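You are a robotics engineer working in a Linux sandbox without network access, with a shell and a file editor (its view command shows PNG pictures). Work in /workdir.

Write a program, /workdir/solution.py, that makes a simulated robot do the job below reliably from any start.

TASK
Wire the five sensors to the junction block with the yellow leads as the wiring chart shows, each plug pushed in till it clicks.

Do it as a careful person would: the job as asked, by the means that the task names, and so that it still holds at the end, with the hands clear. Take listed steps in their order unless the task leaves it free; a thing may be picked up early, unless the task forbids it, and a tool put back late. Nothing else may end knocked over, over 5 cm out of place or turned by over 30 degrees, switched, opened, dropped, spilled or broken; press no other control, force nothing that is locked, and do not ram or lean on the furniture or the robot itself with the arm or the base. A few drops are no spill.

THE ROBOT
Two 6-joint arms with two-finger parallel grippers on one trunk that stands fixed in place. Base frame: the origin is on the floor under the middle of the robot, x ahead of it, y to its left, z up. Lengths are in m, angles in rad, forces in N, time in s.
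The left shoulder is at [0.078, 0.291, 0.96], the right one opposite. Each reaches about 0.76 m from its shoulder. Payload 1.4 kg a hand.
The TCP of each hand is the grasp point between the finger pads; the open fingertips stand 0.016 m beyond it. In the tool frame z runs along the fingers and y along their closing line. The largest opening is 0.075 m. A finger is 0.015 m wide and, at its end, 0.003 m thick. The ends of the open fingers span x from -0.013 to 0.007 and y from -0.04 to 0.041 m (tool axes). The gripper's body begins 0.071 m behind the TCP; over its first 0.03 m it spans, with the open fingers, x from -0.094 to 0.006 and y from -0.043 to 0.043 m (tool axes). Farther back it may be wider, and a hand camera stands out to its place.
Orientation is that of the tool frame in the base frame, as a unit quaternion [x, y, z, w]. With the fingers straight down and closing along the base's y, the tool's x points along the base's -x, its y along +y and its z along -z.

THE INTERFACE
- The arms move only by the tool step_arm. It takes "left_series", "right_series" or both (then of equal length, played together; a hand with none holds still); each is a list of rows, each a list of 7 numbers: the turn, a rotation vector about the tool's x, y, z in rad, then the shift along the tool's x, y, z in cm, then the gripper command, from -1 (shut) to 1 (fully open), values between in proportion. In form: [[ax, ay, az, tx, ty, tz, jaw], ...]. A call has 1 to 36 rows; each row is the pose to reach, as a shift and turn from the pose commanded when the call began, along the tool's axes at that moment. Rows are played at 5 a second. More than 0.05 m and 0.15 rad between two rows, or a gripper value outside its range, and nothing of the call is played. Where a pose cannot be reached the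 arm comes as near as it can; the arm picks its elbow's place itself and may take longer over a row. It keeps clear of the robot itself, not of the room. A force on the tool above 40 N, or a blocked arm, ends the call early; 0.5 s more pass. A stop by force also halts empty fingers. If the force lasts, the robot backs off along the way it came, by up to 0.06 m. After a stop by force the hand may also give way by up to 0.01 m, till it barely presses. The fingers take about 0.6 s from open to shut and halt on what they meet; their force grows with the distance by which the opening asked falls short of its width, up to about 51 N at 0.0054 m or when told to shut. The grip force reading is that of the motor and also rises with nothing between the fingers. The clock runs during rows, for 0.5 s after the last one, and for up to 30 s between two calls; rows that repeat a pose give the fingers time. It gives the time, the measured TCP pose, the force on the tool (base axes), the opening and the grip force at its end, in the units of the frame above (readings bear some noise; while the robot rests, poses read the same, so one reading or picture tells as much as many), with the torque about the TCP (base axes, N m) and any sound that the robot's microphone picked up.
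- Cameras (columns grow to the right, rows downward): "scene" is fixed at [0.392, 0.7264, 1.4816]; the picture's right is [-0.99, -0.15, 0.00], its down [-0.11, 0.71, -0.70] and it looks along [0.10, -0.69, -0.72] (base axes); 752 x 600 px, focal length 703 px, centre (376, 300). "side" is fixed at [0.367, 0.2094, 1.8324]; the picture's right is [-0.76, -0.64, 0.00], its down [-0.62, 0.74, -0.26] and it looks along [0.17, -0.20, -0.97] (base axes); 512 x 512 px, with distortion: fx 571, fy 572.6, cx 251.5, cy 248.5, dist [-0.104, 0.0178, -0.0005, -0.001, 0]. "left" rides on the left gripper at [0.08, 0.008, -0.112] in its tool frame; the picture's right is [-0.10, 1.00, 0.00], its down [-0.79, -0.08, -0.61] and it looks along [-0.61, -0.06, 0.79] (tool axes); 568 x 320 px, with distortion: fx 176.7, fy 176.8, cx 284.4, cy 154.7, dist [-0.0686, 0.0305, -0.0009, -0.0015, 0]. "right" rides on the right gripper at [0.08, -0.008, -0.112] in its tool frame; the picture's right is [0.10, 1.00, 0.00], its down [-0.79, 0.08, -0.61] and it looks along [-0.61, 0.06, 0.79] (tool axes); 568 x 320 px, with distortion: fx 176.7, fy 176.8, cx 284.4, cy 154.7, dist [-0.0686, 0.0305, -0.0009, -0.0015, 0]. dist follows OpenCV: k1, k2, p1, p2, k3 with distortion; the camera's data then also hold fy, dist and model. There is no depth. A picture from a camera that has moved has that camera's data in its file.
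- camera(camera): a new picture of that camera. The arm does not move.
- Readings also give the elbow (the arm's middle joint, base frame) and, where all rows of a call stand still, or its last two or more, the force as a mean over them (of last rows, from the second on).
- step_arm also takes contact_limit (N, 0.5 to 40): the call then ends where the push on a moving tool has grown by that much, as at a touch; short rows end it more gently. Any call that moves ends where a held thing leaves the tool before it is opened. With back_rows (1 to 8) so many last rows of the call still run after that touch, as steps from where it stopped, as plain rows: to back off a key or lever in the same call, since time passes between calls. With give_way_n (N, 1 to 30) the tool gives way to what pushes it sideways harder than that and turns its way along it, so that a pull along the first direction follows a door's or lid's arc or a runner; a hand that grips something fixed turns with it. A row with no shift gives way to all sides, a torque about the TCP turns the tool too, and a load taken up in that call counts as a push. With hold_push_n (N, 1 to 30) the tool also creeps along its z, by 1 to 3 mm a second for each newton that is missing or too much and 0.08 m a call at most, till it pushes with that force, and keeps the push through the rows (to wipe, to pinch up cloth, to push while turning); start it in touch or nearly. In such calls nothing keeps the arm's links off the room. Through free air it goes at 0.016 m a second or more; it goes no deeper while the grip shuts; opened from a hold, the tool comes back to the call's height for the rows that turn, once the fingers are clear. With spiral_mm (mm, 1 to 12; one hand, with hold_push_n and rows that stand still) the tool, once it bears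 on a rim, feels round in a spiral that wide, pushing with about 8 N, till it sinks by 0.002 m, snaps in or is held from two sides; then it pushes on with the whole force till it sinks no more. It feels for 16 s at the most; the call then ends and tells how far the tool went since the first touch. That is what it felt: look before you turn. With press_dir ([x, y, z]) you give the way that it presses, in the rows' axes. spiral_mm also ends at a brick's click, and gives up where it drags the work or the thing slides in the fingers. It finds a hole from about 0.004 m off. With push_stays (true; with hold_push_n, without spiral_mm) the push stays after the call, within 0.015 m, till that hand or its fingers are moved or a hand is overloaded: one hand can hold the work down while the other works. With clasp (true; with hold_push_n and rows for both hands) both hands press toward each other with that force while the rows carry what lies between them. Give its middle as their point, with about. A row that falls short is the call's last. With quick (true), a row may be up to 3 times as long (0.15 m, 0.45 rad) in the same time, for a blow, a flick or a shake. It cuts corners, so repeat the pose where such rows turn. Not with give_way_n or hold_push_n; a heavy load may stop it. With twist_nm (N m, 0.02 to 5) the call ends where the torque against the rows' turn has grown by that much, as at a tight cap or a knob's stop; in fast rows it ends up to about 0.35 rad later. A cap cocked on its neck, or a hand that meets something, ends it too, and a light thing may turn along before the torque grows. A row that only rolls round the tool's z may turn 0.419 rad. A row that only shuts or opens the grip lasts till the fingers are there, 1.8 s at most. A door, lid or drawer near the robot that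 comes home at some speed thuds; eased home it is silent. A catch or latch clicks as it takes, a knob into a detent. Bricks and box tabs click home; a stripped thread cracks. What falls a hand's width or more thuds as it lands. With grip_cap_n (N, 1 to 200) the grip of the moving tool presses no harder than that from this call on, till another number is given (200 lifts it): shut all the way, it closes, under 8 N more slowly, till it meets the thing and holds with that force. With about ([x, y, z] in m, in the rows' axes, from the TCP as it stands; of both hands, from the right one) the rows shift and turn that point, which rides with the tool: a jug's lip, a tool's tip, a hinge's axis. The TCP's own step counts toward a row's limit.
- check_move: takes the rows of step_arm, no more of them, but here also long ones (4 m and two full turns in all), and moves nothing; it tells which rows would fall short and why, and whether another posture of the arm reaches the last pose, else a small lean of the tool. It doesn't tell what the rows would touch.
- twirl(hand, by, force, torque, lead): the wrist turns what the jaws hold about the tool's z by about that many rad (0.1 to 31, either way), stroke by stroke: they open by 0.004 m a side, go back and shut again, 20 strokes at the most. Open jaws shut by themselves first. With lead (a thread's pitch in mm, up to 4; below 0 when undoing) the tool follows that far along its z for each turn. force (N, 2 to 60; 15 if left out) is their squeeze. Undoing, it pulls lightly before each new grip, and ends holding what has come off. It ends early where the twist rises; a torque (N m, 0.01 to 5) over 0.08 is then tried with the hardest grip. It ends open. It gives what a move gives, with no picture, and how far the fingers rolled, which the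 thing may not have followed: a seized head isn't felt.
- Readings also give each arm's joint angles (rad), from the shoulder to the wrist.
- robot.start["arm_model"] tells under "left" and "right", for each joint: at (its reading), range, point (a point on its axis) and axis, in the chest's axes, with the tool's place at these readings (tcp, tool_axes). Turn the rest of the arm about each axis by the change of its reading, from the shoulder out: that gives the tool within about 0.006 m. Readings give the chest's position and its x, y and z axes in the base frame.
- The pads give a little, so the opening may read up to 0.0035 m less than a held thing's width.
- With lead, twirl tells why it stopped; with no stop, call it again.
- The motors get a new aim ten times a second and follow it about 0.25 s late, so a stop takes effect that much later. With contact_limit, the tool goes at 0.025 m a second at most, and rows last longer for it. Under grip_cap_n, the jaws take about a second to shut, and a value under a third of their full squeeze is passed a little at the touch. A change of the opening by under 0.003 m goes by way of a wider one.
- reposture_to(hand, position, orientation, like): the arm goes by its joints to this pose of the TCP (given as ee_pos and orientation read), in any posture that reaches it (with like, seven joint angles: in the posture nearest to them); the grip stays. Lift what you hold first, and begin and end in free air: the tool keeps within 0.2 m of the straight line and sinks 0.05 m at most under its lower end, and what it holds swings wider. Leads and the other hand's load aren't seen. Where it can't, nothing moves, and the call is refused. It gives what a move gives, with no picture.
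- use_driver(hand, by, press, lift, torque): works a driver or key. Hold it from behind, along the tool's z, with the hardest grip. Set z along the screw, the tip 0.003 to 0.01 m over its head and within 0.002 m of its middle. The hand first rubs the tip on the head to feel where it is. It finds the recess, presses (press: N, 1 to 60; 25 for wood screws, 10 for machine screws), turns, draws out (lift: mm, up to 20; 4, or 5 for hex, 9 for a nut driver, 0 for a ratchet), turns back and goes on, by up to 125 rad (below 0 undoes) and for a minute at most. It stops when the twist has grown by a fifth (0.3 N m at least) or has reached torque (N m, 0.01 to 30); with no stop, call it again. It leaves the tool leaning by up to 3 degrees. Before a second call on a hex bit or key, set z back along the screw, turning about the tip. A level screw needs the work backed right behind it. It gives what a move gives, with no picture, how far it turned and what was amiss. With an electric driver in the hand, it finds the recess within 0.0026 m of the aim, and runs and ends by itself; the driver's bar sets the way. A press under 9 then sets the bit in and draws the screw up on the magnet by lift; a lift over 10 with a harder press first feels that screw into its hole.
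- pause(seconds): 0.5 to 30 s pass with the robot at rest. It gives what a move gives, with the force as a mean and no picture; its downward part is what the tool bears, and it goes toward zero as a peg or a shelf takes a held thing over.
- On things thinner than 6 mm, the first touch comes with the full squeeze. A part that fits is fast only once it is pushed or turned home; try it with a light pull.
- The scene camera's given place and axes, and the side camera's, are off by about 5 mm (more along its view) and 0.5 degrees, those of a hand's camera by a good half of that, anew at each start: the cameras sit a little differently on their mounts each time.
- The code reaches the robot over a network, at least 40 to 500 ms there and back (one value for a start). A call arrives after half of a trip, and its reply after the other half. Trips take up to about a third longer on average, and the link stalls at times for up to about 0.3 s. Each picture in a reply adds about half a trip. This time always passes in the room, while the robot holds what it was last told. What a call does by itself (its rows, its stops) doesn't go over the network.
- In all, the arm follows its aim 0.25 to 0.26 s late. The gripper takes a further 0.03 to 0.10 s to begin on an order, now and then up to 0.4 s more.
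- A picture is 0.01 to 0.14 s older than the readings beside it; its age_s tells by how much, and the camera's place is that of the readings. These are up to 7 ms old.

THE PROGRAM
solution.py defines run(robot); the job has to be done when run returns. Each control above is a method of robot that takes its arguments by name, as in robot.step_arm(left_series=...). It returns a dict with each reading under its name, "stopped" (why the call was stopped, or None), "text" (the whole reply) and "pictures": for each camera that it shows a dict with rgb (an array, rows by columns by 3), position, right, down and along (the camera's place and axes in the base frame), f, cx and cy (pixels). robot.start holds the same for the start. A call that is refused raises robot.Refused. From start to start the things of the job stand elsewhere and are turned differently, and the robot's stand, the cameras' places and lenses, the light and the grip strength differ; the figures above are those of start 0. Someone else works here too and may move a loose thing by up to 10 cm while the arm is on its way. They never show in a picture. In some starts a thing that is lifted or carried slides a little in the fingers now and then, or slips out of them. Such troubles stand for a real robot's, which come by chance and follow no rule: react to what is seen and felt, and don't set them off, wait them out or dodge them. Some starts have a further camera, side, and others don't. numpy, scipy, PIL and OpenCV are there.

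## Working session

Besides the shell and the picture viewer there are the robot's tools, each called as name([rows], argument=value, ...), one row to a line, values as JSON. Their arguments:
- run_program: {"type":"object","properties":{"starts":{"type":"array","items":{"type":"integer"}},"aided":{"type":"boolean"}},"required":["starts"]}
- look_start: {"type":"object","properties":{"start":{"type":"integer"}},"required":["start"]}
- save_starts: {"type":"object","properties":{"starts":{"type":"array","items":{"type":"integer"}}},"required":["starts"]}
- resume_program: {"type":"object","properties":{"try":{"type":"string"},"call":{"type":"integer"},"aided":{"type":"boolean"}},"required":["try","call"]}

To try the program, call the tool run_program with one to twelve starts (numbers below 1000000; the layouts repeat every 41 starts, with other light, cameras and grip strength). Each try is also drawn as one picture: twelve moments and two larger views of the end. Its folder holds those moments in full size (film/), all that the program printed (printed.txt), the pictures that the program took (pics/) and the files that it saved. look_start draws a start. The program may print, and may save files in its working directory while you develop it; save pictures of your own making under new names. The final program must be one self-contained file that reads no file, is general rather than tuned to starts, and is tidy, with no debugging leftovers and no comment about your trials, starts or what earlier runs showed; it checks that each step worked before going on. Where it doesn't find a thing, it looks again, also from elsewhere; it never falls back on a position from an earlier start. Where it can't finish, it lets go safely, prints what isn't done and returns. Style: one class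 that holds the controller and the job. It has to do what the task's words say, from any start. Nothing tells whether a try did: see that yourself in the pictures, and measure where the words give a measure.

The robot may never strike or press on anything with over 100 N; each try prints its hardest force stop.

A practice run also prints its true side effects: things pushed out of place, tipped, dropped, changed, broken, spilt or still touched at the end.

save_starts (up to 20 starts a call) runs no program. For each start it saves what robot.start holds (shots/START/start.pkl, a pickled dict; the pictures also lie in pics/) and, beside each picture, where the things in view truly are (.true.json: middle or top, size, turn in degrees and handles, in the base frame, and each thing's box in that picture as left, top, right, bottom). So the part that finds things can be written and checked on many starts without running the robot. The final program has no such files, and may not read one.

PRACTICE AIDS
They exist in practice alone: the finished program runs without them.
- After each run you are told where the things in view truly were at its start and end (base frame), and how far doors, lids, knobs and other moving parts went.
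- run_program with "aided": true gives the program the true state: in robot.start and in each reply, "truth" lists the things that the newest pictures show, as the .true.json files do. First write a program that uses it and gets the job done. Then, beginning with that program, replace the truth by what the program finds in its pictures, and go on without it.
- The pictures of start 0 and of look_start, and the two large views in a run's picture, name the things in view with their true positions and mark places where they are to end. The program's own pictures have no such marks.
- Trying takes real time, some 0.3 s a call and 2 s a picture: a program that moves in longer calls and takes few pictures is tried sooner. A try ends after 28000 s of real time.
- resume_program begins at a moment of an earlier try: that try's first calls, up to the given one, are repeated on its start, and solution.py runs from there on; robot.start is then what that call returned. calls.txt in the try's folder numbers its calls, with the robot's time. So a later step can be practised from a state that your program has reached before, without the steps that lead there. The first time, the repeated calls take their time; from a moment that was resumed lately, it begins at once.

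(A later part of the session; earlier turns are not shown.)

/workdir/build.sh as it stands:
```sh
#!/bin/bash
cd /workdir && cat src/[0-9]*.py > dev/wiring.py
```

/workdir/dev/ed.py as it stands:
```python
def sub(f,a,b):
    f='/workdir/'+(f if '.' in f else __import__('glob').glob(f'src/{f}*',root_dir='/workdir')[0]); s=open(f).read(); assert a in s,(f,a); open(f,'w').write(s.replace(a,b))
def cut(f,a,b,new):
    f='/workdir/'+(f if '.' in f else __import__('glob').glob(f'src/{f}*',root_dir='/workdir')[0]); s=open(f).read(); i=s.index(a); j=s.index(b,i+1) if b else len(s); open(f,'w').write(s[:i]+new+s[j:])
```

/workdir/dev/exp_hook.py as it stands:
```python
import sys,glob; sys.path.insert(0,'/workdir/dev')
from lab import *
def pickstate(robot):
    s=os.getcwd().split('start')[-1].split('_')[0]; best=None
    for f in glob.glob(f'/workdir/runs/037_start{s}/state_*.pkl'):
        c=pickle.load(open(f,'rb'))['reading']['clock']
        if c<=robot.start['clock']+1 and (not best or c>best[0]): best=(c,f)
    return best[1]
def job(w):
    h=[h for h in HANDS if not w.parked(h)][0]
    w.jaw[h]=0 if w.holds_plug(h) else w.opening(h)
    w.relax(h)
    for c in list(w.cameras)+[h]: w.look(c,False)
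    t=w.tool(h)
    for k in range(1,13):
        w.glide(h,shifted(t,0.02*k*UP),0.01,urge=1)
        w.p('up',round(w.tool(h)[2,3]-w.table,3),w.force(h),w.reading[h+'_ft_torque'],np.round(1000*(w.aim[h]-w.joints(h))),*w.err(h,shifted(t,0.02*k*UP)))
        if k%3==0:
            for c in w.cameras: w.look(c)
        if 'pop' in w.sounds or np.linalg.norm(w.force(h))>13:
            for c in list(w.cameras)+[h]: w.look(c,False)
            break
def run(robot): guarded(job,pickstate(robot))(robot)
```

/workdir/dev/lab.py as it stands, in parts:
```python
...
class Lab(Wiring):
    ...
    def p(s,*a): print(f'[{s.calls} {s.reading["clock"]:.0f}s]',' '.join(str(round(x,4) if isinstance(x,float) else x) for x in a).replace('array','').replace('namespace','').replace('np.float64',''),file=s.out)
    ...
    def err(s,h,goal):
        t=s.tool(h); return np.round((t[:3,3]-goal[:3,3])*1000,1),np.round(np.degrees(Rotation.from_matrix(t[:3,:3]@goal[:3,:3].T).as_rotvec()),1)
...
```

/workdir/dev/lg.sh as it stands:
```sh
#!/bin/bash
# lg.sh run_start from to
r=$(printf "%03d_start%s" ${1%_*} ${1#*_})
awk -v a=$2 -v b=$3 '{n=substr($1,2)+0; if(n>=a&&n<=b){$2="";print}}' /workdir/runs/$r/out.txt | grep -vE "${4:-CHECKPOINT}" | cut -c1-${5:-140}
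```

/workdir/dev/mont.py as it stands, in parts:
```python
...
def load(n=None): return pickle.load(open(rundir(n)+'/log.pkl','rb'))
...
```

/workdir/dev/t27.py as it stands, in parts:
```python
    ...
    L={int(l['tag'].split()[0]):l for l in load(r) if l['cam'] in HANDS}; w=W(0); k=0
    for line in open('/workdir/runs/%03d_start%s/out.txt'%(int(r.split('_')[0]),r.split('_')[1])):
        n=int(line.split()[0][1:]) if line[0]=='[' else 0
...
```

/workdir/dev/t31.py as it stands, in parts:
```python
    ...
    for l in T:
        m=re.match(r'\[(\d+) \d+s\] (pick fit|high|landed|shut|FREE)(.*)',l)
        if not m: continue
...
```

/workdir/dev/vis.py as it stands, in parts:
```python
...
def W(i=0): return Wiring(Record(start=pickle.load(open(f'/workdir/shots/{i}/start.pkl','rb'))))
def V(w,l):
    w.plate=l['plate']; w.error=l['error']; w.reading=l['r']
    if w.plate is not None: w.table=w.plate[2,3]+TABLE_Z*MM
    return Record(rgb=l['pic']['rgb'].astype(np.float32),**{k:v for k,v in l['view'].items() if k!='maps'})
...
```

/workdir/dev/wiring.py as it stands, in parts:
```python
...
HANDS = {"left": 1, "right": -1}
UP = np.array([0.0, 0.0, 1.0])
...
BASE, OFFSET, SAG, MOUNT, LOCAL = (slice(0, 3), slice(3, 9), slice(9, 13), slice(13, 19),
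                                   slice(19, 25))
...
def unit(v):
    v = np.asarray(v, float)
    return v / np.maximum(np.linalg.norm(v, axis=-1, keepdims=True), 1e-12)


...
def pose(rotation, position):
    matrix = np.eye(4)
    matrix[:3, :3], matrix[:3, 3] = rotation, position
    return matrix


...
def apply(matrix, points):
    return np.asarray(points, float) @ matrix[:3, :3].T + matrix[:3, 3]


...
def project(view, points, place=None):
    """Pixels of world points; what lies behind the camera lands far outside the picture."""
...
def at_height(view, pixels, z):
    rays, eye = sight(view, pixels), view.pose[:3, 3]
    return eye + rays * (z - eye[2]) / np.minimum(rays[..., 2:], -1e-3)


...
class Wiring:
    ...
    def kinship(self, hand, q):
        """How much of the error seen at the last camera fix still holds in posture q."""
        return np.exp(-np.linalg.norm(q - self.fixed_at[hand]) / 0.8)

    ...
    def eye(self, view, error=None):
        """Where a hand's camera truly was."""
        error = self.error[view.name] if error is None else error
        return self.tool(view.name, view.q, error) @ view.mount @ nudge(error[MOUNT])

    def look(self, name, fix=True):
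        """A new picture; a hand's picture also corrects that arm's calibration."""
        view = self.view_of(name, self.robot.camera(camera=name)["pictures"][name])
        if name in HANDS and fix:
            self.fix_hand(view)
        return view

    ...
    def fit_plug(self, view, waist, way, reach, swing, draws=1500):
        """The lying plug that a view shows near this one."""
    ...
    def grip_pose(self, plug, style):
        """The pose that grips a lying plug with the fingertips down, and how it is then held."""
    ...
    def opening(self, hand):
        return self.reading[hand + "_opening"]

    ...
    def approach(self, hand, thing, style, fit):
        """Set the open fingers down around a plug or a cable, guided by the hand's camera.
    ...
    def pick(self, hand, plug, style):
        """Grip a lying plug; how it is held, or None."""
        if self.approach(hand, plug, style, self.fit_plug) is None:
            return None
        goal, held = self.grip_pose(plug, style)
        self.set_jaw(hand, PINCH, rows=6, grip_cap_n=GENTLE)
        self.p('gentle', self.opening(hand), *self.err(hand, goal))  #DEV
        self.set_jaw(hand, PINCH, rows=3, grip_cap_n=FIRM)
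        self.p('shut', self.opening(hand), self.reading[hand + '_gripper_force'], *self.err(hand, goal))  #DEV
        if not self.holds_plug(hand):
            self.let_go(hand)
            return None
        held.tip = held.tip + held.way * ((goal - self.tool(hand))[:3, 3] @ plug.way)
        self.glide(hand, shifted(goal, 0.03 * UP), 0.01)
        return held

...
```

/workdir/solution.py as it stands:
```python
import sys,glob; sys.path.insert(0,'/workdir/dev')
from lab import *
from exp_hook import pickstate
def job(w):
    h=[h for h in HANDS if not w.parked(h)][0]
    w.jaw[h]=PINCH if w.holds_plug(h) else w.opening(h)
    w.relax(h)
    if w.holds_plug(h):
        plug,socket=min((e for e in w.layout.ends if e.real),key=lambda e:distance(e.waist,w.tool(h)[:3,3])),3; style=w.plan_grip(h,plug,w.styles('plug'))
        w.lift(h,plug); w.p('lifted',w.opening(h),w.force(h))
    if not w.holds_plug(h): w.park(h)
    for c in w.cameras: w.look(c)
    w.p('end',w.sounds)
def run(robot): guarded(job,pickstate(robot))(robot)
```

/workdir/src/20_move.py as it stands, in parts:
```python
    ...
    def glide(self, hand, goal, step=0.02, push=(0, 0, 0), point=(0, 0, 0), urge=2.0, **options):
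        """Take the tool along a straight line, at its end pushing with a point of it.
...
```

```bash
cd /workdir; cat src/10_kin.py; grep -n "def " src/30_plate.py src/35_chart.py src/40_plug.py src/45_held.py; sed -n '/def look(/,/def fix_fingers/p' src/30_plate.py | head -120
```

```text
    # ---------------------------------------------------------------- kinematics

    def measure_links(self, hand):
        """Link lengths and joint ranges, from the arm model turned to a square posture."""
        model = self.robot.start["arm_model"][hand]
        square = np.array([0, 0, 0, np.pi / 2, 0, np.pi / 2, 0])
        chain, points, ranges = pose(np.eye(3), self.robot.start["chest position"]), [], []
        for joint, along in zip((0, 1, 3, 4, 5, 6), (2, 1, 1, 1, 2, 0)):
            point = apply(chain, model["point"][joint])
            axis = chain[:3, :3] @ unit(model["axis"][joint])
            rotation = turn(axis * (square[joint] - model["at"][joint]))
            chain = pose(rotation, point - rotation @ point) @ chain
            points.append(point)
            ranges.append(np.sort(np.sign(axis[along]) * (model["range"][joint] - square[joint])))
        ranges[-1] = ranges[-1] + (0.05, -0.05)  # The arm strays near the ends of its last joint.
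        fore, tcp = points[3] - points[2], apply(chain, model["tcp"])
        return Record(foot=np.r_[points[0][:2], points[1][2]], shoulder=(points[1] - points[0])[0],
                      upper=(points[2] - points[1])[2], fore=np.hypot(fore[0], fore[2]),
                      bend=np.arctan2(fore[0], fore[2]), wrist=(points[4] - points[3])[0],
                      tool=np.array([points[5][2] - tcp[2], 0, tcp[0] - points[4][0]]),
                      ranges=np.array(ranges))

    def forward(self, hand, q):
        arm = self.links[hand]
        fore, pitch = q[1] + q[2] + arm.bend, q[1] + q[2] + q[3]
        reach = (arm.shoulder + arm.upper * np.sin(q[1]) + arm.fore * np.sin(fore)
                 + arm.wrist * np.cos(pitch))
        height = arm.upper * np.cos(q[1]) + arm.fore * np.cos(fore) - arm.wrist * np.sin(pitch)
        a, b, c, d, e = turn([[0, 0, q[0]], [0, pitch, 0], [0, 0, q[4]], [q[5], 0, 0],
                              [0, np.pi / 2, 0]])
        rotation = a @ b @ c @ d @ e
        return pose(rotation, arm.foot + a @ [reach, 0, height] + rotation @ arm.tool)

    def inverse(self, hand, tool):
        """Joint angles for a pose; beyond reach the elbow's angle leaves its range."""
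        arm = self.links[hand]
        centre = apply(tool, -arm.tool) - arm.foot
        swing = np.arctan2(centre[1], centre[0])
        m = turn([0, 0, -swing]) @ tool[:3, :3]
        pitch = np.arctan2(-m[2, 2], m[0, 2])
        reach = np.hypot(centre[0], centre[1]) - arm.shoulder - arm.wrist * np.cos(pitch)
        height = centre[2] + arm.wrist * np.sin(pitch)
        cosine = (reach ** 2 + height ** 2 - arm.upper ** 2 - arm.fore ** 2) / (
            2 * arm.upper * arm.fore)
        elbow = np.arccos(max(cosine, -1)) if cosine <= 1 else 1 - cosine
        lean = np.arctan2(reach, height) - np.arctan2(arm.fore * np.sin(elbow),
                                                      arm.upper + arm.fore * np.cos(elbow))
        return np.array([swing, lean, elbow - arm.bend, pitch - lean - elbow + arm.bend,
                         np.arcsin(np.clip(m[1, 2], -1, 1)), np.arctan2(m[1, 0], m[1, 1])])

    def jacobian(self, hand, q, point):
        """How a point of the tool moves with each joint."""
        here = apply(self.forward(hand, q), point)
        return np.array([apply(self.forward(hand, q + 1e-5 * step), point) - here
                         for step in np.eye(6)]).T / 1e-5

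    def margin(self, hand, q):
        """How far (rad) a posture is from the joints' ends and from a straight elbow."""
        arm = self.links[hand]
        return min((q - arm.ranges[:, 0]).min(), (arm.ranges[:, 1] - q).min(),
                   (q[2] + arm.bend - 0.2) / 2)

    def read_pose(self, hand):
        return pose(Rotation.from_quat(self.reading[hand + "_orientation"]).as_matrix(),
                    self.reading[hand + "_ee_pos"])

    def joints(self, hand):
        return self.inverse(hand, self.read_pose(hand))

    @staticmethod
    def joint_error(q, error):
        pitch = q[1] + q[2] + q[3]
        load = [2 * np.sin(q[1]) - 1, np.cos(q[1] + q[2]) - 1, np.cos(pitch),
                np.sin(pitch) * np.sin(q[4])]
        return error[OFFSET] + np.r_[0, error[SAG] * load, 0]

    def kinship(self, hand, q):
        """How much of the error seen at the last camera fix still holds in posture q."""
        return np.exp(-np.linalg.norm(q - self.fixed_at[hand]) / 0.8)

    def tool(self, hand, q=None, error=None):
        """Where the tool truly is when the joints read q."""
        q = self.joints(hand) if q is None else q
        error = self.error[hand] if error is None else error
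        arm = shifted(self.forward(hand, q + self.joint_error(q, error)), error[BASE])
        return arm @ nudge(error[LOCAL] * self.kinship(hand, q))

    def posture(self, hand, tool):
        """The joint readings at which the tool truly has this pose."""
        error = self.error[hand]
        tool = shifted(tool, -error[BASE])
        q = self.inverse(hand, tool) - error[OFFSET]
        tool = tool @ nudge(-error[LOCAL] * self.kinship(hand, q))
        return self.inverse(hand, tool) - self.joint_error(q, error)
src/30_plate.py:4:    def view_of(self, name, picture):
src/30_plate.py:18:    def eye(self, view, error=None):
src/30_plate.py:23:    def look(self, name, fix=True):
src/30_plate.py:30:    def plate_edges(self):
src/30_plate.py:34:        def edge(a, b, z, normal, inner, outer, weight, count):
src/30_plate.py:57:    def plate_patches(self):
src/30_plate.py:70:    def colour_maps(rgb):
src/30_plate.py:83:    def match_colours(self, view, doubt):
src/30_plate.py:102:    def match_edges(self, view, place, edges, reach):
src/30_plate.py:135:    def register(self, view, doubt):
src/30_plate.py:143:            def miss(v):
src/30_plate.py:146:            def cost(v):
src/30_plate.py:158:    def fix_hand(self, view):
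src/30_plate.py:177:    def fix_height(self, view, seen, known):
src/30_plate.py:184:    def fix_fingers(self, views):
src/30_plate.py:190:        def tips(e):
src/30_plate.py:215:    def find_plate(self, view):
src/35_chart.py:4:    def cards(self, places):
src/35_chart.py:12:    def fit_chart(self, views, place, spread, draws):
src/35_chart.py:21:        def score(offsets):
src/35_chart.py:30:    def follow_chart(self):
src/35_chart.py:41:    def read_rows(self, view, card):
src/35_chart.py:61:    def read_chart(self, views):
src/40_plug.py:4:    def camera_in_hand(self, view):
src/40_plug.py:7:    def finger_mask(self, view):
src/40_plug.py:18:    def lead_maps(self, view):
src/40_plug.py:34:    def plug_pattern():
src/40_plug.py:50:    def plug_score(self, view, tips, ways):
src/40_plug.py:60:    def climb(score, spread, draws=1500):
src/40_plug.py:71:    def fit_plug(self, view, waist, way, reach, swing, draws=1500):
src/40_plug.py:73:        def plugs(offsets):
src/40_plug.py:76:        def score(offsets):
src/40_plug.py:84:    def fit_cable(self, view, waist, way, reach, swing, draws=1500):
src/40_plug.py:89:        def stretches(offsets):
src/40_plug.py:92:        def score(offsets):
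src/40_plug.py:103:    def find_plugs(self, view):
src/40_plug.py:122:    def trace(self, view, plugs):
src/45_held.py:3:    def plug_edges():
src/45_held.py:22:    def held_score(self, view, tips, ways):
src/45_held.py:38:    def surface(self, view, point, normal):
src/45_held.py:46:    def see_held(self, views, held, wall=None):
src/45_held.py:51:        def plugs(offsets):
src/45_held.py:60:        def score(offsets):
    def look(self, name, fix=True):
        """A new picture; a hand's picture also corrects that arm's calibration."""
        view = self.view_of(name, self.robot.camera(camera=name)["pictures"][name])
        if name in HANDS and fix:
            self.fix_hand(view)
        return view

    def plate_edges(self):
        """Points on the plate's colour edges: place, outward normal, both colours, weight."""
        rows = []

        def edge(a, b, z, normal, inner, outer, weight, count):
            for t in (np.arange(count) + 0.5) / count:
                x, y = np.add(a, np.subtract(b, a) * t)
                rows.append([x * MM, y * MM, z * MM, *normal, 0, inner, outer, weight])

        for y, s in itertools.product(PORT_Y, (1, -1)):
            edge((-33.4, y + 12.3 * s), (-16.8, y + 12.3 * s), 0, (0, s), WHITE, YELLOW, 1, 5)
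            edge((-34.35, y + 6 * s), (-34.35, y + 11.5 * s), 0, (-1, 0), WHITE, YELLOW, 1, 2)
            edge((-15.75, y + 6 * s), (-15.75, y + 11.5 * s), 0, (1, 0), WHITE, YELLOW, 1, 3)
        for stripe, y in enumerate(SENSOR_Y):
            edge((-34.85, y - 21), (-34.85, y + 21), SENSOR_Z, (-1, 0), WHITE, DARK, 0.7, 8)
            edge((-20.25, y - 21), (-20.25, y + 21), SENSOR_Z, (1, 0), WHITE, stripe, 1, 8)
            edge((-12.2, y - 21), (-12.2, y + 21), SENSOR_Z, (1, 0), stripe, DARK, 1, 8)
            for s in (1, -1):
                side = y + 23.35 * s
                edge((-18.8, side), (-13.7, side), SENSOR_Z, (0, s), stripe, DARK, 1, 3)
                edge((-33.4, side), (-21.8, side), SENSOR_Z, (0, s), WHITE, DARK, 0.7, 3)
        edge((20.2, -105), (20.2, 105), -1, (1, 0), YELLOW, STEEL, 0.7, 30)
        edge((-54.5, -330), (-54.5, 340), TABLE_Z + 4, (-1, 0), STEEL, WOOD, 0.2, 40)
        rows = np.array(rows)
        return Record(points=rows[:, :3], normals=rows[:, 3:6], inner=rows[:, 6].astype(int),
                      outer=rows[:, 7].astype(int), weight=rows[:, 8])

    def plate_patches(self):
        """Points inside the plate's coloured areas, and their colours."""
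        rows = []
        for y, s in itertools.product(PORT_Y, (1, -1)):
            rows += [(x, y + 9 * s, 0, WHITE) for x in (-31, -25, -20)]
            rows += [(x, y + d * s, 0, YELLOW) for x, d in ((-25, 17), (-11, 12), (15, 6), (2, 16))]
        for (stripe, y), d in itertools.product(enumerate(SENSOR_Y), range(-18, 19, 9)):
            rows += [(x, y + d, SENSOR_Z, colour) for x, colour in
                     ((-15.5, stripe), (-17, stripe), (-22.5, WHITE), (-9, DARK))]
        rows = np.array(rows)
        return rows[:, :3] * MM, rows[:, 3].astype(int)

    @staticmethod
    def colour_maps(rgb):
        """How much each pixel looks like each colour up to DARK."""
        value = rgb.max(2)
        tint, level = (rgb + 8) / (value[..., None] + 8), value / np.percentile(value, 75)
        maps = []
        for index, colour in enumerate(list(COLOURS.values())[:DARK]):
            gap = (tint - np.add(colour, 8) / (max(colour) + 8)) ** 2
            gap = gap @ (1, 1, 0.3 if index == YELLOW else 1)
            floor = 0.55 if index == WHITE else 0.2
            maps.append(np.exp(-gap / (0.03 if index >= YELLOW else 0.05))
                        * ramp(level, floor, floor + 0.25))
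        return np.array(maps + [ramp(level, 0.65, 0.45)], np.float32)

    def match_colours(self, view, doubt):
        """The camera correction, drawn from its doubt, that best lays the plate on its colours."""
        points, colours = self.plate_patches()
        points = apply(np.linalg.inv(view.pose) @ self.plate, points)
        maps = np.pad(self.colour_maps(view.rgb) - 0.25, ((0, 0), (1, 1), (1, 1)))
        root, random = np.linalg.cholesky(doubt), np.random.default_rng(0)
        draws = np.vstack([np.zeros(6), 1.3 * random.normal(size=(2500, 6))])
        for stage, sigma in enumerate((3, 2, 1.5, 1)):
            soft = np.array([blur(m, sigma) for m in maps])
            soft[:, [0, -1]] = soft[:, :, [0, -1]] = 0
            moves = draws @ root.T
            local = (points - moves[:, None, :3]) @ turn(moves[:, 3:])
            u, v = np.moveaxis(np.round(project(view, local, np.eye(4))).astype(int) + 1, -1, 0)
            score = soft[colours, v.clip(0, soft.shape[1] - 1), u.clip(0, soft.shape[2] - 1)]
            best = draws[np.argsort(0.3 * (draws ** 2).sum(1) - score.sum(1))[:20]]
            draws = np.vstack([best, np.repeat(best, 50, 0)
                               + 0.35 * 0.7 ** stage * random.normal(size=(1000, 6))])
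        return root @ best[0]

    def match_edges(self, view, place, edges, reach):
        """Seek each edge point along its normal: points, pixels, normals, weights, total weight."""
        points = apply(self.plate, edges.points)
        outward = edges.normals @ self.plate[:3, :3].T * MM
        pixels = project(view, points, place)
        along = project(view, points + np.cross(outward, UP), place) - pixels
        normals = unit(along[:, ::-1] * (1, -1))
        scale = (normals * (project(view, points + outward, place) - pixels)).sum(1)
        normals *= np.sign(scale)[:, None]
        steps = np.arange(-reach - 2, reach + 2.01, 0.5)
        profile = sample(view.rgb, pixels[:, None] + steps[:, None] * normals[:, None])
        palette = np.array(list(COLOURS.values()), float)
        inner, outer = palette[edges.inner], palette[edges.outer]
        contrast = np.linalg.norm(inner - outer, axis=1)[:, None]
        wanted = np.hstack([inner, outer])[:, None]
        seen = np.concatenate([profile[:, :-6], profile[:, 6:]], 2)
        gain = (seen * wanted).sum(2) / (wanted ** 2).sum(2)
        misfit = np.linalg.norm(seen - gain[..., None] * wanted, axis=2) / (gain * contrast + 1)
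        slope = ((profile[:, 1:-5] - profile[:, 5:-1]) * (inner - outer)[:, None]).sum(2)
        slope /= contrast ** 2
        before, here, after, misfit = slope[:, :-2], slope[:, 1:-1], slope[:, 2:], misfit[:, 1:-1]
        merit = np.where((here >= before) & (here > after) & (misfit < 0.45) & (here > 0.15),
                         here * (0.7 - misfit), -1)
        best = np.arange(len(merit)), merit.argmax(1)
        offset = steps[4:-4][best[1]] + 0.25 * (before - after)[best] / np.minimum(
            (before - 2 * here + after)[best], -1e-6)
        weight = (edges.weight * ramp(np.abs(scale), 0.15, 0.7)
                  * ramp(np.linalg.norm(along, axis=1), 0, 1)
                  * ((pixels > 4) & (pixels < np.array(view.rgb.shape[1::-1]) - 5)).all(1))
        found = (merit[best] > 0) & (weight > 0)
        pixels = pixels + offset[:, None] * normals
        return points[found], pixels[found], normals[found], weight[found], weight.sum()

    def register(self, view, doubt):
        """The camera correction that fits the plate, with its remaining doubt; None if unsure."""
        move, edges = self.match_colours(view, doubt), self.plate_edges()
        whiten = np.linalg.inv(np.linalg.cholesky(doubt))
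        for reach in (5, 3, 2, 1.5):
            points, pixels, normals, weight, total = self.match_edges(
                view, view.pose @ nudge(move), edges, reach)
```

```bash
cd /workdir; ls shots/4/pics; python - <<'EOF'
import cv2,numpy as np,glob
ims=[]
for i in (4,15,19):
    f=sorted(glob.glob(f'shots/{i}/pics/*scene.png'))[0]; im=cv2.imread(f); ims.append(cv2.resize(im[60:460,60:560],None,fx=1.3,fy=1.3))
cv2.imwrite('tmp/m.png',np.hstack(ims))
EOF
sed -n '/def fix_height/,/def fix_fingers/p' src/30_plate.py; dev/lg.sh 36_4 25 75 "CHECKPOINT|survey|follow" 130
```

```text
000_left.json
000_left.png
000_left.true.json
000_right.json
000_right.png
000_right.true.json
000_scene.json
000_scene.png
000_scene.true.json
000_side.json
000_side.png
000_side.true.json
    def fix_height(self, view, seen, known):
        """Correct a hand's height by a known place on the table; where the view then shows it."""
        ray = unit(seen - view.pose[:3, 3])
        slide = ray * (ray @ (known - seen))
        self.error[view.name][LOCAL][:3] -= slide[2] * self.tool(view.name)[2, :3]
        return seen + slide * [1, 1, 0]

    def fix_fingers(self, views):
[25  look right True [55. 69.] [ 1.6 -2.8 -7.2] [-0.9 0.6 0. ]
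[25  stretch right True [55. 69.]
[26  chart [ 0.2836 0.1343 -0.0205] 0.5187 [4.5201 7.8595] [4 3 2 1 0] [2 4 0 3 1]
[27  FREE [ 0.285 -0.1753 -0.0255] [-0.004 -1. 0. ] right ((-0.25), -0.8, (0.38), (1.7411059388817844))
[29  look right False [0. 5.] [-0. 0. 0.] [0. 0. 0.]
[29  pick fit [ 0.2849 -0.1773 -0.0255] [-0.0019 -1. 0. ] 0.6734
[31  look right False [0. 0.] [-0. 0. -0.] [0. 0. 0.]
[31  pick fit [ 0.2835 -0.1757 -0.0255] [-0.0239 -0.9997 0. ] 0.5841
[34  landed [-0.1 0.2 -2.9] [ 0.1 0. -0.1] [-2.2 -1.5 5. ]
[35  gentle 0.014 [ 0.2 0.8 -4.5] [-0. -0.5 -0. ]
[36  shut 0.013 53.0 [ 0.2 0.8 -4.4] [-0. -0.5 -0. ]
[37  plan pull [ 0. 0. -0.6 0.9548 0.0266]
[37  draw [-0.6973 -0.7168 0. ] 0.1001 False
[46  FREE [ 0.2594 -0.1699 -0.0255] [-0.3261 -0.9454 0. ] right ((0.0), -0.55, (0.26), (0.9400000000000001))
[48  look right False [ 6. 23.] [-0. 0. -0.] [0. 0. 0.]
[48  pick fit [ 0.2606 -0.1711 -0.0255] [-0.3433 -0.9392 0. ] 0.6904
[50  look right False [0. 6.] [-0. 0. -0.] [0. 0. 0.]
[50  pick fit [ 0.2607 -0.1713 -0.0255] [-0.3408 -0.9401 0. ] 0.6689
[53  landed [ 0. 0.1 -3.3] [0.1 0. 0.1] [4.9 1.5 4.4]
[54  gentle 0.0135 [ 0.2 0.6 -4.3] [-0.3 -0.3 0.2]
[55  shut 0.0127 52.4 [ 2.5 1.6 -3.9] [-0.1 -0.6 0.1]
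[56  plan pull [ 0. -0.6 -0.6 0.0265 0.0358]
[56  draw [-0.9185 -0.3954 0. ] 0.1002 True
[65  peel 2.0 [ 0.4 -0.8 -0.2] [-1.6 -0.9 3.5] [-0.5 0.2 -0.4] 0.0127 [0.0207 0.0171]
[68  peel 3.5 [ 0.8 -1.1 0.2] [ 0.6 -0.4 2.9] [ 0.5 1.1 -1.4] 0.0127 [0.0362 0.03 ]
[71  peel 5.0 [ 0.8 -0.7 1.4] [1.7 0.5 2.3] [-0.3 1.2 -1.7] 0.0127 [0.0517 0.0428]
[74  peel 6.5 [-0.5 -0.7 -0.7] [2.9 1. 3.2] [ 4.5 1.9 -1.1] 0.0127 [0.0672 0.0556]
```

View /workdir/tmp/m.png

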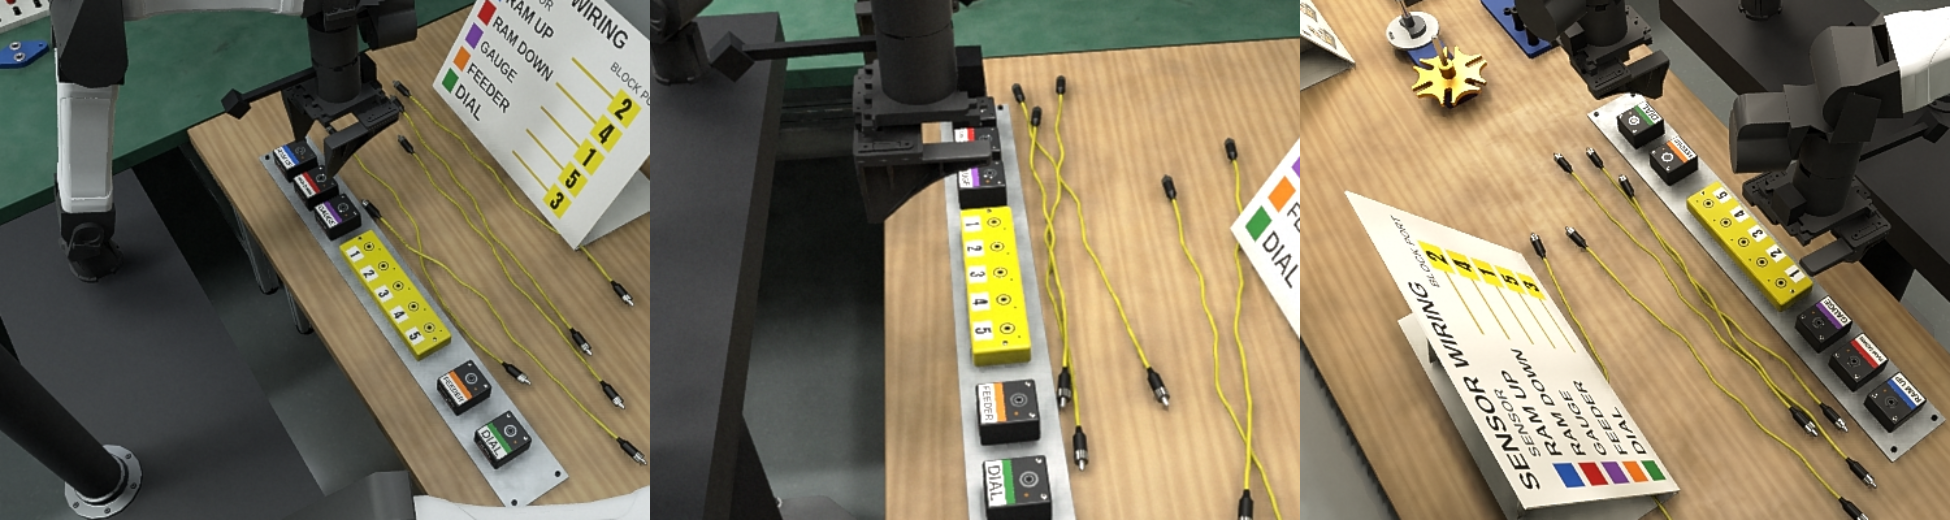

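```bash
cd /workdir; sed -n '/def fit_plug/,/def find_plugs/p' src/40_plug.py; sed -n '/def view_of/,/def look/p' src/30_plate.py; cat dev/vis.py | head -50; cat dev/pv.py | head -30
```

```text
    def fit_plug(self, view, waist, way, reach, swing, draws=1500):
        """The lying plug that a view shows near this one."""
        def plugs(offsets):
            return waist + offsets * [1, 1, 0], turn(offsets * UP) @ way

        def score(offsets):
            waists, ways = plugs(offsets)
            return self.plug_score(view, waists + WAIST * ways, ways)

        offsets, match = self.climb(score, [reach, reach, swing], draws)
        waist, way = plugs(offsets)
        return Record(waist=waist, way=way, match=match)

    def fit_cable(self, view, waist, way, reach, swing, draws=1500):
        """The stretch of lying cable that a view shows near this one."""
        cable = self.lead_maps(view)[..., CABLE].copy()
        along = np.arange(-0.02, 0.021, 0.004)[:, None]

        def stretches(offsets):
            return waist + offsets[..., :1] * np.cross(UP, way), turn(offsets[..., 1:] * UP) @ way

        def score(offsets):
            waists, ways = stretches(offsets)
            middle, left, right = (
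                sample(cable, project(view, (waists + out * np.cross(UP, ways))[:, None]
                                      + along * ways[:, None])) for out in (0, 0.005, -0.005))
            return (middle - (left + right) / 2).mean(1) - 6 * np.abs(offsets[:, 0])

        offsets, match = self.climb(score, [2.5 * reach, min(swing, 0.5)], draws)
        waist, way = stretches(offsets)
        return Record(waist=waist, way=way, match=match)

    def find_plugs(self, view):
    def view_of(self, name, picture):
        rotation = np.column_stack([picture["right"], picture["down"], picture["along"]])
        view = Record(name=name, rgb=np.asarray(picture["rgb"], np.float32), fixed=False,
                      pose=pose(Rotation.from_matrix(rotation).as_matrix(), picture["position"]),
                      K=np.array([[picture["f"], 0, picture["cx"]],
                                  [0, picture.get("fy", picture["f"]), picture["cy"]], [0, 0, 1]]),
                      dist=np.array(picture.get("dist", np.zeros(5)), float))
        if name in HANDS:
            view.q, view.opening = self.joints(name), self.reading[name + "_opening"]
            view.mount = np.linalg.inv(self.read_pose(name)) @ view.pose
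            view.pose = self.eye(view)
        view.pose = self.cameras.get(name, view.pose)
        return view

    def eye(self, view, error=None):
        """Where a hand's camera truly was."""
        error = self.error[view.name] if error is None else error
        return self.tool(view.name, view.q, error) @ view.mount @ nudge(error[MOUNT])

    def look(self, name, fix=True):
import sys; sys.path.insert(0,'/workdir/dev')
from wiring import *; from mont import *; import time
np.set_printoptions(precision=4,suppress=True,linewidth=170)
def W(i=0): return Wiring(Record(start=pickle.load(open(f'/workdir/shots/{i}/start.pkl','rb'))))
def V(w,l):
    w.plate=l['plate']; w.error=l['error']; w.reading=l['r']
    if w.plate is not None: w.table=w.plate[2,3]+TABLE_Z*MM
    return Record(rgb=l['pic']['rgb'].astype(np.float32),**{k:v for k,v in l['view'].items() if k!='maps'})
def outline(v,tip,way):
    b=unit(np.cross(way,tip-v.pose[:3,3])); P=[]
    for a,e,r,_ in PLUG: P+=[(a,r),(e,r)]
    P=np.array(P+[(a,-r) for a,r in P[::-1]])*MM
    return project(v,tip-P[:,:1]*way+P[:,1:]*b)
def crop(img,c,polys=(),r=45,z=4,pts=()):
    x0,y0=int(c[0])-r,int(c[1])-r
    im=cv2.warpAffine(np.clip(img,0,255).astype(np.uint8),np.array([[z,0,-x0*z],[0,z,-y0*z]],float),(2*r*z,2*r*z),flags=cv2.INTER_CUBIC)
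    for k,p in enumerate(polys): cv2.polylines(im,[np.round((p-[x0,y0])*z*16).astype(np.int32)],True,[(255,0,255),(0,255,255),(0,255,0)][k%3],1,cv2.LINE_AA,4)
    for p in pts: cv2.circle(im,tuple(np.round((p-[x0,y0])*z).astype(int).tolist()),2,(255,0,0),-1)
    return im
import sys; sys.path.insert(0,'/workdir/dev')
from vis import *
# pv.py cols radius run:calls ...   (radius 0 = whole picture)
ims=[]; r0=int(sys.argv[2])
for r in sys.argv[3:]:
    r,_,sel=r.partition(':'); sel=eval(sel)
    for l in load(r):
        if int(l['tag'].split()[0]) in sel: ims.append(lab(crop(l['pic']['rgb'],(285,125),r=r0,z=max(1,135//r0)) if r0 else l['pic']['rgb'],r+' '+l['tag']))
mont(ims,int(sys.argv[1]))
```

```bash
cd /workdir; cat > dev/t35.py <<'EOF'
import sys,re; sys.path.insert(0,'/workdir/dev')
from vis import *
for r in sys.argv[1:]:
    L=load(r); a,b=r.split('_'); txt=open('runs/%03d_start%s/out.txt'%(int(a),b)).read().split('\n')
    for k,t in enumerate(txt):
        if '] FREE' not in t: continue
        n=int(t.split()[0][1:]); x=np.array(re.findall(r'-?\d*\.\d*(?:e-?\d+)?',t.split('FREE')[1])[:6],float)
        ls=[l for l in L if int(l['tag'].split()[0]) in (n+2,n+4) and l['cam'] in HANDS]
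        if len(ls)<2: continue
        w=W(int(b)%41); vs=[V(w,l) for l in ls[::-1]][::-1]; h=ls[0]['cam']
        known=apply(w.plate,x[:3]); way=x[3:]
        # undo the height correction between the views
        d=(ls[1]['error'][h]-ls[0]['error'][h])[LOCAL][:3]
        w.fixed_at[h]=[l for l in L if l['cam']==h and l['view']['fixed'] and int(l['tag'].split()[0])<n+2][-1]['view']['q']
        kin=w.kinship(h,vs[1].q)
        for v in vs: v.pose=w.eye(v)
        out=[]
        for dz in np.arange(-0.012,0.0121,0.003):
            f=[w.fit_plug(v,at_height(v,project(v,w.fit_plug(v,known,way,0.03,0.3,6000).waist),known[2]+dz),way,0.004,0.2,1500) for v in vs]
            ray=unit((f[0].waist-vs[0].pose[:3,3])*[1,1,0])
            out.append('%.0f/%.0f:%.0f,%.0f'%(*[1000*(g.waist-known)@ray for g in f],*[100*g.match for g in f]))
        res=[re.sub(r'\s+',' ',s.split(']',1)[1])[:24] for s in txt[k:k+10] if re.search('landed|shut ',s)][:2]
        print(r,n,[v.fixed for v in vs],'kin %.2f'%kin,np.round(1000*d*kin,1),'camz',[round(1000*(v.pose[2,3]-w.table)) for v in vs],res); print('    ',' '.join(out))
EOF
python dev/t35.py 37_4 36_4 36_86
```

```text
37_4 27 [False, False] kin 0.13 [-0. -0. -0.] camz [113, 65] [' landed [ 0.5 -0.9 -3.4]', ' shut 0.0075 0.1 [9.9 1.']
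     17/31:59,50 14/23:61,54 10/15:62,57 5/8:63,60 -1/1:65,61 -4/-6:67,61 -8/-16:68,61 -11/-22:68,60 -14/-28:67,57
37_4 53 [False, False] kin 0.14 [0. 0. 0.] camz [107, 71] [' landed [0.8 0.6 0.1] [ ', ' shut 0.0081 0.0 [6.4 1.']
     23/28:56,52 19/21:58,54 14/14:60,56 9/6:62,59 5/-1:65,62 -0/-6:68,64 -4/-11:69,63 -8/-16:69,60 -11/-21:68,56
37_4 70 [False, False] kin 0.18 [0. 0. 0.] camz [106, 65] [' landed [ 2.1 1.1 -3.9] ', ' landed [ 2.2 1. -2.5] [']
     18/26:60,60 13/18:62,62 9/10:64,64 4/4:66,65 1/-3:67,64 -4/-9:67,61 -7/-16:67,58 -11/-23:65,53 -15/-31:63,49
36_4 27 [False, False] kin 0.13 [-0.1 -0.  -0.1] camz [112, 64] [' landed [-0.1 0.2 -2.9] ', ' shut 0.013 53.0 [ 0.2 0']
     16/27:61,48 12/20:63,51 8/12:64,55 3/4:66,57 -2/-5:68,59 -5/-12:69,62 -9/-18:70,63 -12/-24:69,60 -16/-29:68,55
36_4 46 [False, False] kin 0.20 [-0. -0. -0.] camz [146, 94] [' landed [ 0. 0.1 -3.3] [', ' shut 0.0127 52.4 [ 2.5 ']
     11/20:63,58 7/15:65,60 4/8:67,62 2/3:68,65 -1/-1:69,67 -4/-5:70,68 -6/-10:70,68 -9/-14:70,66 -12/-18:69,64
36_86 28 [False, False] kin 0.13 [0.2 0.1 0.2] camz [116, 65] [' landed [ 0.9 0.9 -2.9] ', ' shut 0.0122 31.9 [ 2.2 ']
     25/36:59,55 21/29:59,56 13/21:59,55 9/12:60,54 6/3:61,55 2/-4:61,55 -1/-10:60,52 -4/-16:59,50 -8/-22:59,48
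36_86 50 [False, False] kin 0.29 [0.2 0.  0.4] camz [131, 98] [' landed [ 3.4 1.4 -4. ] ', ' shut 0.0128 52.5 [ 3.6 ']
     18/27:56,48 14/22:58,49 10/16:60,49 7/12:61,50 3/7:62,50 1/-3:63,53 -2/-7:63,54 -5/-11:63,55 -8/-14:63,55
36_86 143 [False, False] kin 0.37 [ 0.1 -0.   0.1] camz [142, 98] [' landed [ 0.1 -0.8 -0.1]', ' shut 0.0122 33.0 [ 1.1 ']
     14/23:59,41 11/19:60,44 7/15:63,47 5/10:64,49 1/6:66,51 -1/-1:67,55 -3/-5:68,57 -5/-8:68,59 -7/-11:68,61
```

```bash
cd /workdir; cat dev/exp_free3.py; cat > tmp/e.py <<'EOF'
import sys; sys.path.insert(0,'dev')
from ed import *
sub('50','''        if self.approach(hand, plug, style, self.fit_plug) is None:
            return None
        goal, held = self.grip_pose(plug, style)
''','''        landed = self.approach(hand, plug, style, self.fit_plug)
        if landed is None:
            return None
        goal, held = self.grip_pose(plug, style)
        if abs(style.lean) > 0.2:
            # The lower finger of a leaning hand rises as it shuts, so the hand has to follow down.
            self.glide(hand, landed, push=-7 * abs(style.lean) * UP, urge=1)
            self.p('pushed', *self.err(hand, goal)); self.look(hand, False)  #DEV
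''')
sub('50',"""        self.p('gentle', self.opening(hand), *self.err(hand, goal))  #DEV
""","""        self.p('gentle', self.opening(hand), *self.err(hand, goal)); abs(style.lean) > 0.2 and self.look(hand, False)  #DEV
""")
EOF
python tmp/e.py; ./build.sh
```

```text
import sys; sys.path.insert(0,'/workdir/dev')
from lab import *
def job(w):
    w.variant=((0.92,0.5),(0.99,0.3),(0.99,0.55))[int(os.getcwd().split('start')[-1])//41%3]
    w.prepare(); w.free_leads(); w.inspect(); w.follow_chart()
run=guarded(job)
```

```bash
cd /workdir; sed -i '/variant/d' dev/exp_free3.py; cp dev/exp_free3.py solution.py
```

```text
(no output)
```

run_program(starts=[4,45,127,15,56,138], aided=true)

```text
start 4: the program ran to its end; ended at 421 s after 255 calls; force stops 0; side effects: none; picture: runs/049_start4/film.png
truly, at the start (base frame, m): sensor lead middle [0.488, 0.157, 0.743]; sensor plug middle [0.494, 0.43, 0.747], turned 6.0 degrees; sensor plug middle [0.486, -0.115, 0.747], turned 19.0 degrees; sensor lead middle [0.51, -0.017, 0.744]; sensor plug middle [0.463, 0.255, 0.747], turned -82.0 degrees; sensor plug middle [0.547, -0.291, 0.747], turned 8.0 degrees; sensor lead middle [0.581, 0.063, 0.743]; sensor plug middle [0.584, 0.341, 0.747], turned 0.0 degrees; sensor plug middle [0.578, -0.214, 0.747], turned 0.0 degrees; sensor lead middle [0.609, 0.152, 0.743]; sensor plug middle [0.623, 0.429, 0.747], turned -2.0 degrees; sensor plug middle [0.594, -0.124, 0.747], turned -3.0 degrees; sensor lead middle [0.676, 0.181, 0.745]; sensor plug middle [0.649, 0.457, 0.747], turned 6.0 degrees; sensor plug middle [0.699, -0.093, 0.747], turned -179.0 degrees; foot bush middle [0.397, -0.458, 0.755], turned 180.0 degrees
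truly, at the end (base frame, m): sensor lead middle [0.488, 0.144, 0.743]; sensor plug middle [0.496, 0.422, 0.747], turned 8.0 degrees; sensor plug middle [0.486, -0.133, 0.747], turned 94.0 degrees; sensor lead middle [0.51, -0.017, 0.744]; sensor plug middle [0.463, 0.255, 0.747], turned -36.0 degrees; sensor plug middle [0.547, -0.291, 0.747], turned 8.0 degrees; sensor lead middle [0.581, 0.064, 0.743]; sensor plug middle [0.584, 0.341, 0.747], turned -8.0 degrees; sensor plug middle [0.578, -0.214, 0.747], turned -12.0 degrees; sensor lead middle [0.608, 0.152, 0.743]; sensor plug middle [0.623, 0.429, 0.747], turned 2.0 degrees; sensor plug middle [0.594, -0.124, 0.747], turned 0.0 degrees; sensor lead middle [0.6, 0.101, 0.747]; sensor plug middle [0.655, 0.366, 0.747], turned 171.0 degrees; sensor plug middle [0.475, -0.077, 0.753], turned -76.0 degrees; foot bush middle [0.397, -0.503, 0.755], turned 180.0 degrees

start 45: the program ran to its end; ended at 324 s after 195 calls; force stops 0; side effects: none; picture: runs/049_start45/film.png
truly, at the start (base frame, m): sensor lead middle [0.488, 0.157, 0.743]; sensor plug middle [0.494, 0.43, 0.747], turned 6.0 degrees; sensor plug middle [0.486, -0.115, 0.747], turned 19.0 degrees; sensor lead middle [0.51, -0.017, 0.744]; sensor plug middle [0.463, 0.255, 0.747], turned -82.0 degrees; sensor plug middle [0.547, -0.291, 0.747], turned 8.0 degrees; sensor lead middle [0.581, 0.063, 0.743]; sensor plug middle [0.584, 0.341, 0.747], turned 0.0 degrees; sensor plug middle [0.578, -0.214, 0.747], turned 0.0 degrees; sensor lead middle [0.609, 0.152, 0.743]; sensor plug middle [0.623, 0.429, 0.747], turned -2.0 degrees; sensor plug middle [0.594, -0.124, 0.747], turned -3.0 degrees; sensor lead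 middle [0.676, 0.181, 0.745]; sensor plug middle [0.649, 0.457, 0.747], turned 6.0 degrees; sensor plug middle [0.699, -0.093, 0.747], turned -179.0 degrees; foot bush middle [0.397, -0.458, 0.755], turned 180.0 degrees
truly, at the end (base frame, m): sensor lead middle [0.488, 0.157, 0.743]; sensor plug middle [0.494, 0.43, 0.747], turned 5.0 degrees; sensor plug middle [0.486, -0.115, 0.747], turned 19.0 degrees; sensor lead middle [0.511, -0.017, 0.744]; sensor plug middle [0.463, 0.255, 0.747], turned -132.0 degrees; sensor plug middle [0.547, -0.291, 0.747], turned 15.0 degrees; sensor lead middle [0.581, 0.067, 0.743]; sensor plug middle [0.584, 0.344, 0.747], turned -3.0 degrees; sensor plug middle [0.579, -0.21, 0.747], turned -3.0 degrees; sensor lead middle [0.608, 0.153, 0.743]; sensor plug middle [0.623, 0.429, 0.747], turned 2.0 degrees; sensor plug middle [0.594, -0.124, 0.747], turned 15.0 degrees; sensor lead middle [0.613, 0.117, 0.746]; sensor plug middle [0.654, 0.38, 0.747], turned 170.0 degrees; sensor plug middle [0.509, -0.055, 0.751], turned -77.0 degrees; foot bush middle [0.397, -0.503, 0.755], turned 180.0 degrees

start 127: the program ran to its end; ended at 352 s after 262 calls; force stops 1, the hardest at 40 N; side effects: none; picture: runs/049_start127/film.png
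truly, at the start (base frame, m): sensor lead middle [0.488, 0.157, 0.743]; sensor plug middle [0.494, 0.43, 0.747], turned 6.0 degrees; sensor plug middle [0.486, -0.115, 0.747], turned 19.0 degrees; sensor lead middle [0.51, -0.017, 0.744]; sensor plug middle [0.463, 0.255, 0.747], turned -82.0 degrees; sensor plug middle [0.547, -0.291, 0.747], turned 8.0 degrees; sensor lead middle [0.581, 0.063, 0.743]; sensor plug middle [0.584, 0.341, 0.747], turned 0.0 degrees; sensor plug middle [0.578, -0.214, 0.747], turned 0.0 degrees; sensor lead middle [0.609, 0.152, 0.743]; sensor plug middle [0.623, 0.429, 0.747], turned -2.0 degrees; sensor plug middle [0.594, -0.124, 0.747], turned -3.0 degrees; sensor lead middle [0.676, 0.181, 0.745]; sensor plug middle [0.649, 0.457, 0.747], turned 6.0 degrees; sensor plug middle [0.699, -0.093, 0.747], turned -179.0 degrees; foot bush middle [0.397, -0.458, 0.755], turned 180.0 degrees
truly, at the end (base frame, m): sensor lead middle [0.488, 0.156, 0.743]; sensor plug middle [0.494, 0.43, 0.747], turned 6.0 degrees; sensor plug middle [0.486, -0.115, 0.747], turned 18.0 degrees; sensor lead middle [0.512, -0.018, 0.744]; sensor plug middle [0.464, 0.255, 0.747], turned -123.0 degrees; sensor plug middle [0.547, -0.293, 0.747], turned 13.0 degrees; sensor lead middle [0.582, 0.063, 0.743]; sensor plug middle [0.584, 0.341, 0.747], turned 4.0 degrees; sensor plug middle [0.578, -0.214, 0.747], turned 2.0 degrees; sensor lead middle [0.608, 0.153, 0.743]; sensor plug middle [0.623, 0.429, 0.747], turned -1.0 degrees; sensor plug middle [0.594, -0.124, 0.747], turned 10.0 degrees; sensor lead middle [0.616, 0.125, 0.745]; sensor plug middle [0.659, 0.391, 0.747], turned 176.0 degrees; sensor plug middle [0.497, -0.062, 0.747], turned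 -74.0 degrees; foot bush middle [0.397, -0.503, 0.755], turned 180.0 degrees

start 15: the program ran to its end; ended at 269 s after 156 calls; force stops 0; side effects: none; picture: runs/049_start15/film.png
truly, at the start (base frame, m): sensor lead middle [0.475, 0.039, 0.744]; sensor plug middle [0.49, 0.315, 0.747], turned -95.0 degrees; sensor plug middle [0.47, -0.237, 0.747], turned -1.0 degrees; sensor lead middle [0.515, 0.101, 0.743]; sensor plug middle [0.471, 0.375, 0.747], turned 9.0 degrees; sensor plug middle [0.559, -0.172, 0.747], turned 10.0 degrees; sensor lead middle [0.493, 0.113, 0.745]; sensor plug middle [0.532, 0.387, 0.747], turned -3.0 degrees; sensor plug middle [0.464, -0.161, 0.747], turned -96.0 degrees; sensor lead middle [0.632, -0.132, 0.743]; sensor plug middle [0.635, 0.144, 0.747], turned -5.0 degrees; sensor plug middle [0.633, -0.409, 0.747], turned -7.0 degrees; sensor lead middle [0.674, -0.059, 0.745]; sensor plug middle [0.731, 0.211, 0.747], turned -7.0 degrees; sensor plug middle [0.605, -0.327, 0.747], turned -108.0 degrees
truly, at the end (base frame, m): sensor lead middle [0.475, 0.039, 0.744]; sensor plug middle [0.49, 0.315, 0.747], turned -95.0 degrees; sensor plug middle [0.47, -0.237, 0.747], turned -1.0 degrees; sensor lead middle [0.515, 0.101, 0.743]; sensor plug middle [0.471, 0.375, 0.747], turned 9.0 degrees; sensor plug middle [0.559, -0.172, 0.747], turned 10.0 degrees; sensor lead middle [0.493, 0.113, 0.745]; sensor plug middle [0.532, 0.387, 0.747], turned -3.0 degrees; sensor plug middle [0.464, -0.161, 0.747], turned -96.0 degrees; sensor lead middle [0.632, -0.132, 0.743]; sensor plug middle [0.635, 0.145, 0.747], turned -3.0 degrees; sensor plug middle [0.633, -0.409, 0.747], turned -3.0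 degrees; sensor lead middle [0.676, -0.056, 0.745]; sensor plug middle [0.761, 0.205, 0.747], turned -25.0 degrees; sensor plug middle [0.607, -0.323, 0.747], turned -95.0 degrees; pump cover middle [0.1, 0.815, 0.747], turned -5.0 degrees

start 56: the program ran to its end; ended at 254 s after 155 calls; force stops 0; side effects: none; picture: runs/049_start56/film.png
truly, at the start (base frame, m): sensor lead middle [0.475, 0.039, 0.744]; sensor plug middle [0.49, 0.315, 0.747], turned -95.0 degrees; sensor plug middle [0.469, -0.237, 0.747], turned -1.0 degrees; sensor lead middle [0.515, 0.101, 0.743]; sensor plug middle [0.471, 0.374, 0.747], turned 9.0 degrees; sensor plug middle [0.559, -0.172, 0.747], turned 10.0 degrees; sensor lead middle [0.493, 0.113, 0.745]; sensor plug middle [0.532, 0.387, 0.747], turned -3.0 degrees; sensor plug middle [0.464, -0.161, 0.747], turned -96.0 degrees; sensor lead middle [0.632, -0.133, 0.743]; sensor plug middle [0.635, 0.144, 0.747], turned -5.0 degrees; sensor plug middle [0.633, -0.409, 0.747], turned -7.0 degrees; sensor lead middle [0.674, -0.059, 0.745]; sensor plug middle [0.731, 0.211, 0.747], turned -7.0 degrees; sensor plug middle [0.605, -0.328, 0.747], turned -108.0 degrees; foot bush middle [0.397, -0.558, 0.755], turned 180.0 degrees
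truly, at the end (base frame, m): sensor lead middle [0.477, 0.04, 0.744]; sensor plug middle [0.49, 0.315, 0.747], turned -98.0 degrees; sensor plug middle [0.47, -0.237, 0.747], turned 8.0 degrees; sensor lead middle [0.515, 0.101, 0.743]; sensor plug middle [0.471, 0.374, 0.747], turned 9.0 degrees; sensor plug middle [0.559, -0.173, 0.747], turned 7.0 degrees; sensor lead middle [0.494, 0.115, 0.745]; sensor plug middle [0.533, 0.389, 0.747], turned 11.0 degrees; sensor plug middle [0.464, -0.161, 0.747], turned -100.0 degrees; sensor lead middle [0.633, -0.132, 0.743]; sensor plug middle [0.638, 0.145, 0.747], turned 8.0 degrees; sensor plug middle [0.633, -0.409, 0.747], turned 1.0 degrees; sensor lead middle [0.611, -0.044, 0.745]; sensor plug middle [0.491, 0.154, 0.752], turned -54.0 degrees; sensor plug middle [0.617, -0.307, 0.747], turned -11.0 degrees

start 138: the program ran to its end; ended at 197 s after 89 calls; force stops 0; side effects: none; picture: runs/049_start138/film.png
truly, at the start (base frame, m): sensor lead middle [0.475, 0.039, 0.744]; sensor plug middle [0.49, 0.315, 0.747], turned -95.0 degrees; sensor plug middle [0.469, -0.237, 0.747], turned -1.0 degrees; sensor lead middle [0.515, 0.101, 0.743]; sensor plug middle [0.471, 0.374, 0.747], turned 9.0 degrees; sensor plug middle [0.559, -0.172, 0.747], turned 10.0 degrees; sensor lead middle [0.493, 0.113, 0.745]; sensor plug middle [0.532, 0.387, 0.747], turned -3.0 degrees; sensor plug middle [0.464, -0.161, 0.747], turned -96.0 degrees; sensor lead middle [0.632, -0.133, 0.743]; sensor plug middle [0.635, 0.144, 0.747], turned -5.0 degrees; sensor plug middle [0.633, -0.409, 0.747], turned -7.0 degrees; sensor lead middle [0.674, -0.059, 0.745]; sensor plug middle [0.731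, 0.211, 0.747], turned -7.0 degrees; sensor plug middle [0.605, -0.328, 0.747], turned -108.0 degrees; foot bush middle [0.397, -0.558, 0.755], turned 180.0 degrees
truly, at the end (base frame, m): sensor lead middle [0.475, 0.039, 0.744]; sensor plug middle [0.49, 0.315, 0.747], turned -94.0 degrees; sensor plug middle [0.469, -0.237, 0.747], turned -1.0 degrees; sensor lead middle [0.515, 0.101, 0.743]; sensor plug middle [0.471, 0.374, 0.747], turned 13.0 degrees; sensor plug middle [0.559, -0.173, 0.747], turned 11.0 degrees; sensor lead middle [0.493, 0.113, 0.745]; sensor plug middle [0.532, 0.387, 0.747], turned -3.0 degrees; sensor plug middle [0.464, -0.161, 0.747], turned -96.0 degrees; sensor lead middle [0.634, -0.098, 0.743]; sensor plug middle [0.545, 0.132, 0.747], turned -112.0 degrees; sensor plug middle [0.63, -0.371, 0.747], turned -1.0 degrees; sensor lead middle [0.674, -0.053, 0.745]; sensor plug middle [0.735, 0.216, 0.747], turned -12.0 degrees; sensor plug middle [0.607, -0.321, 0.747], turned -120.0 degrees
```

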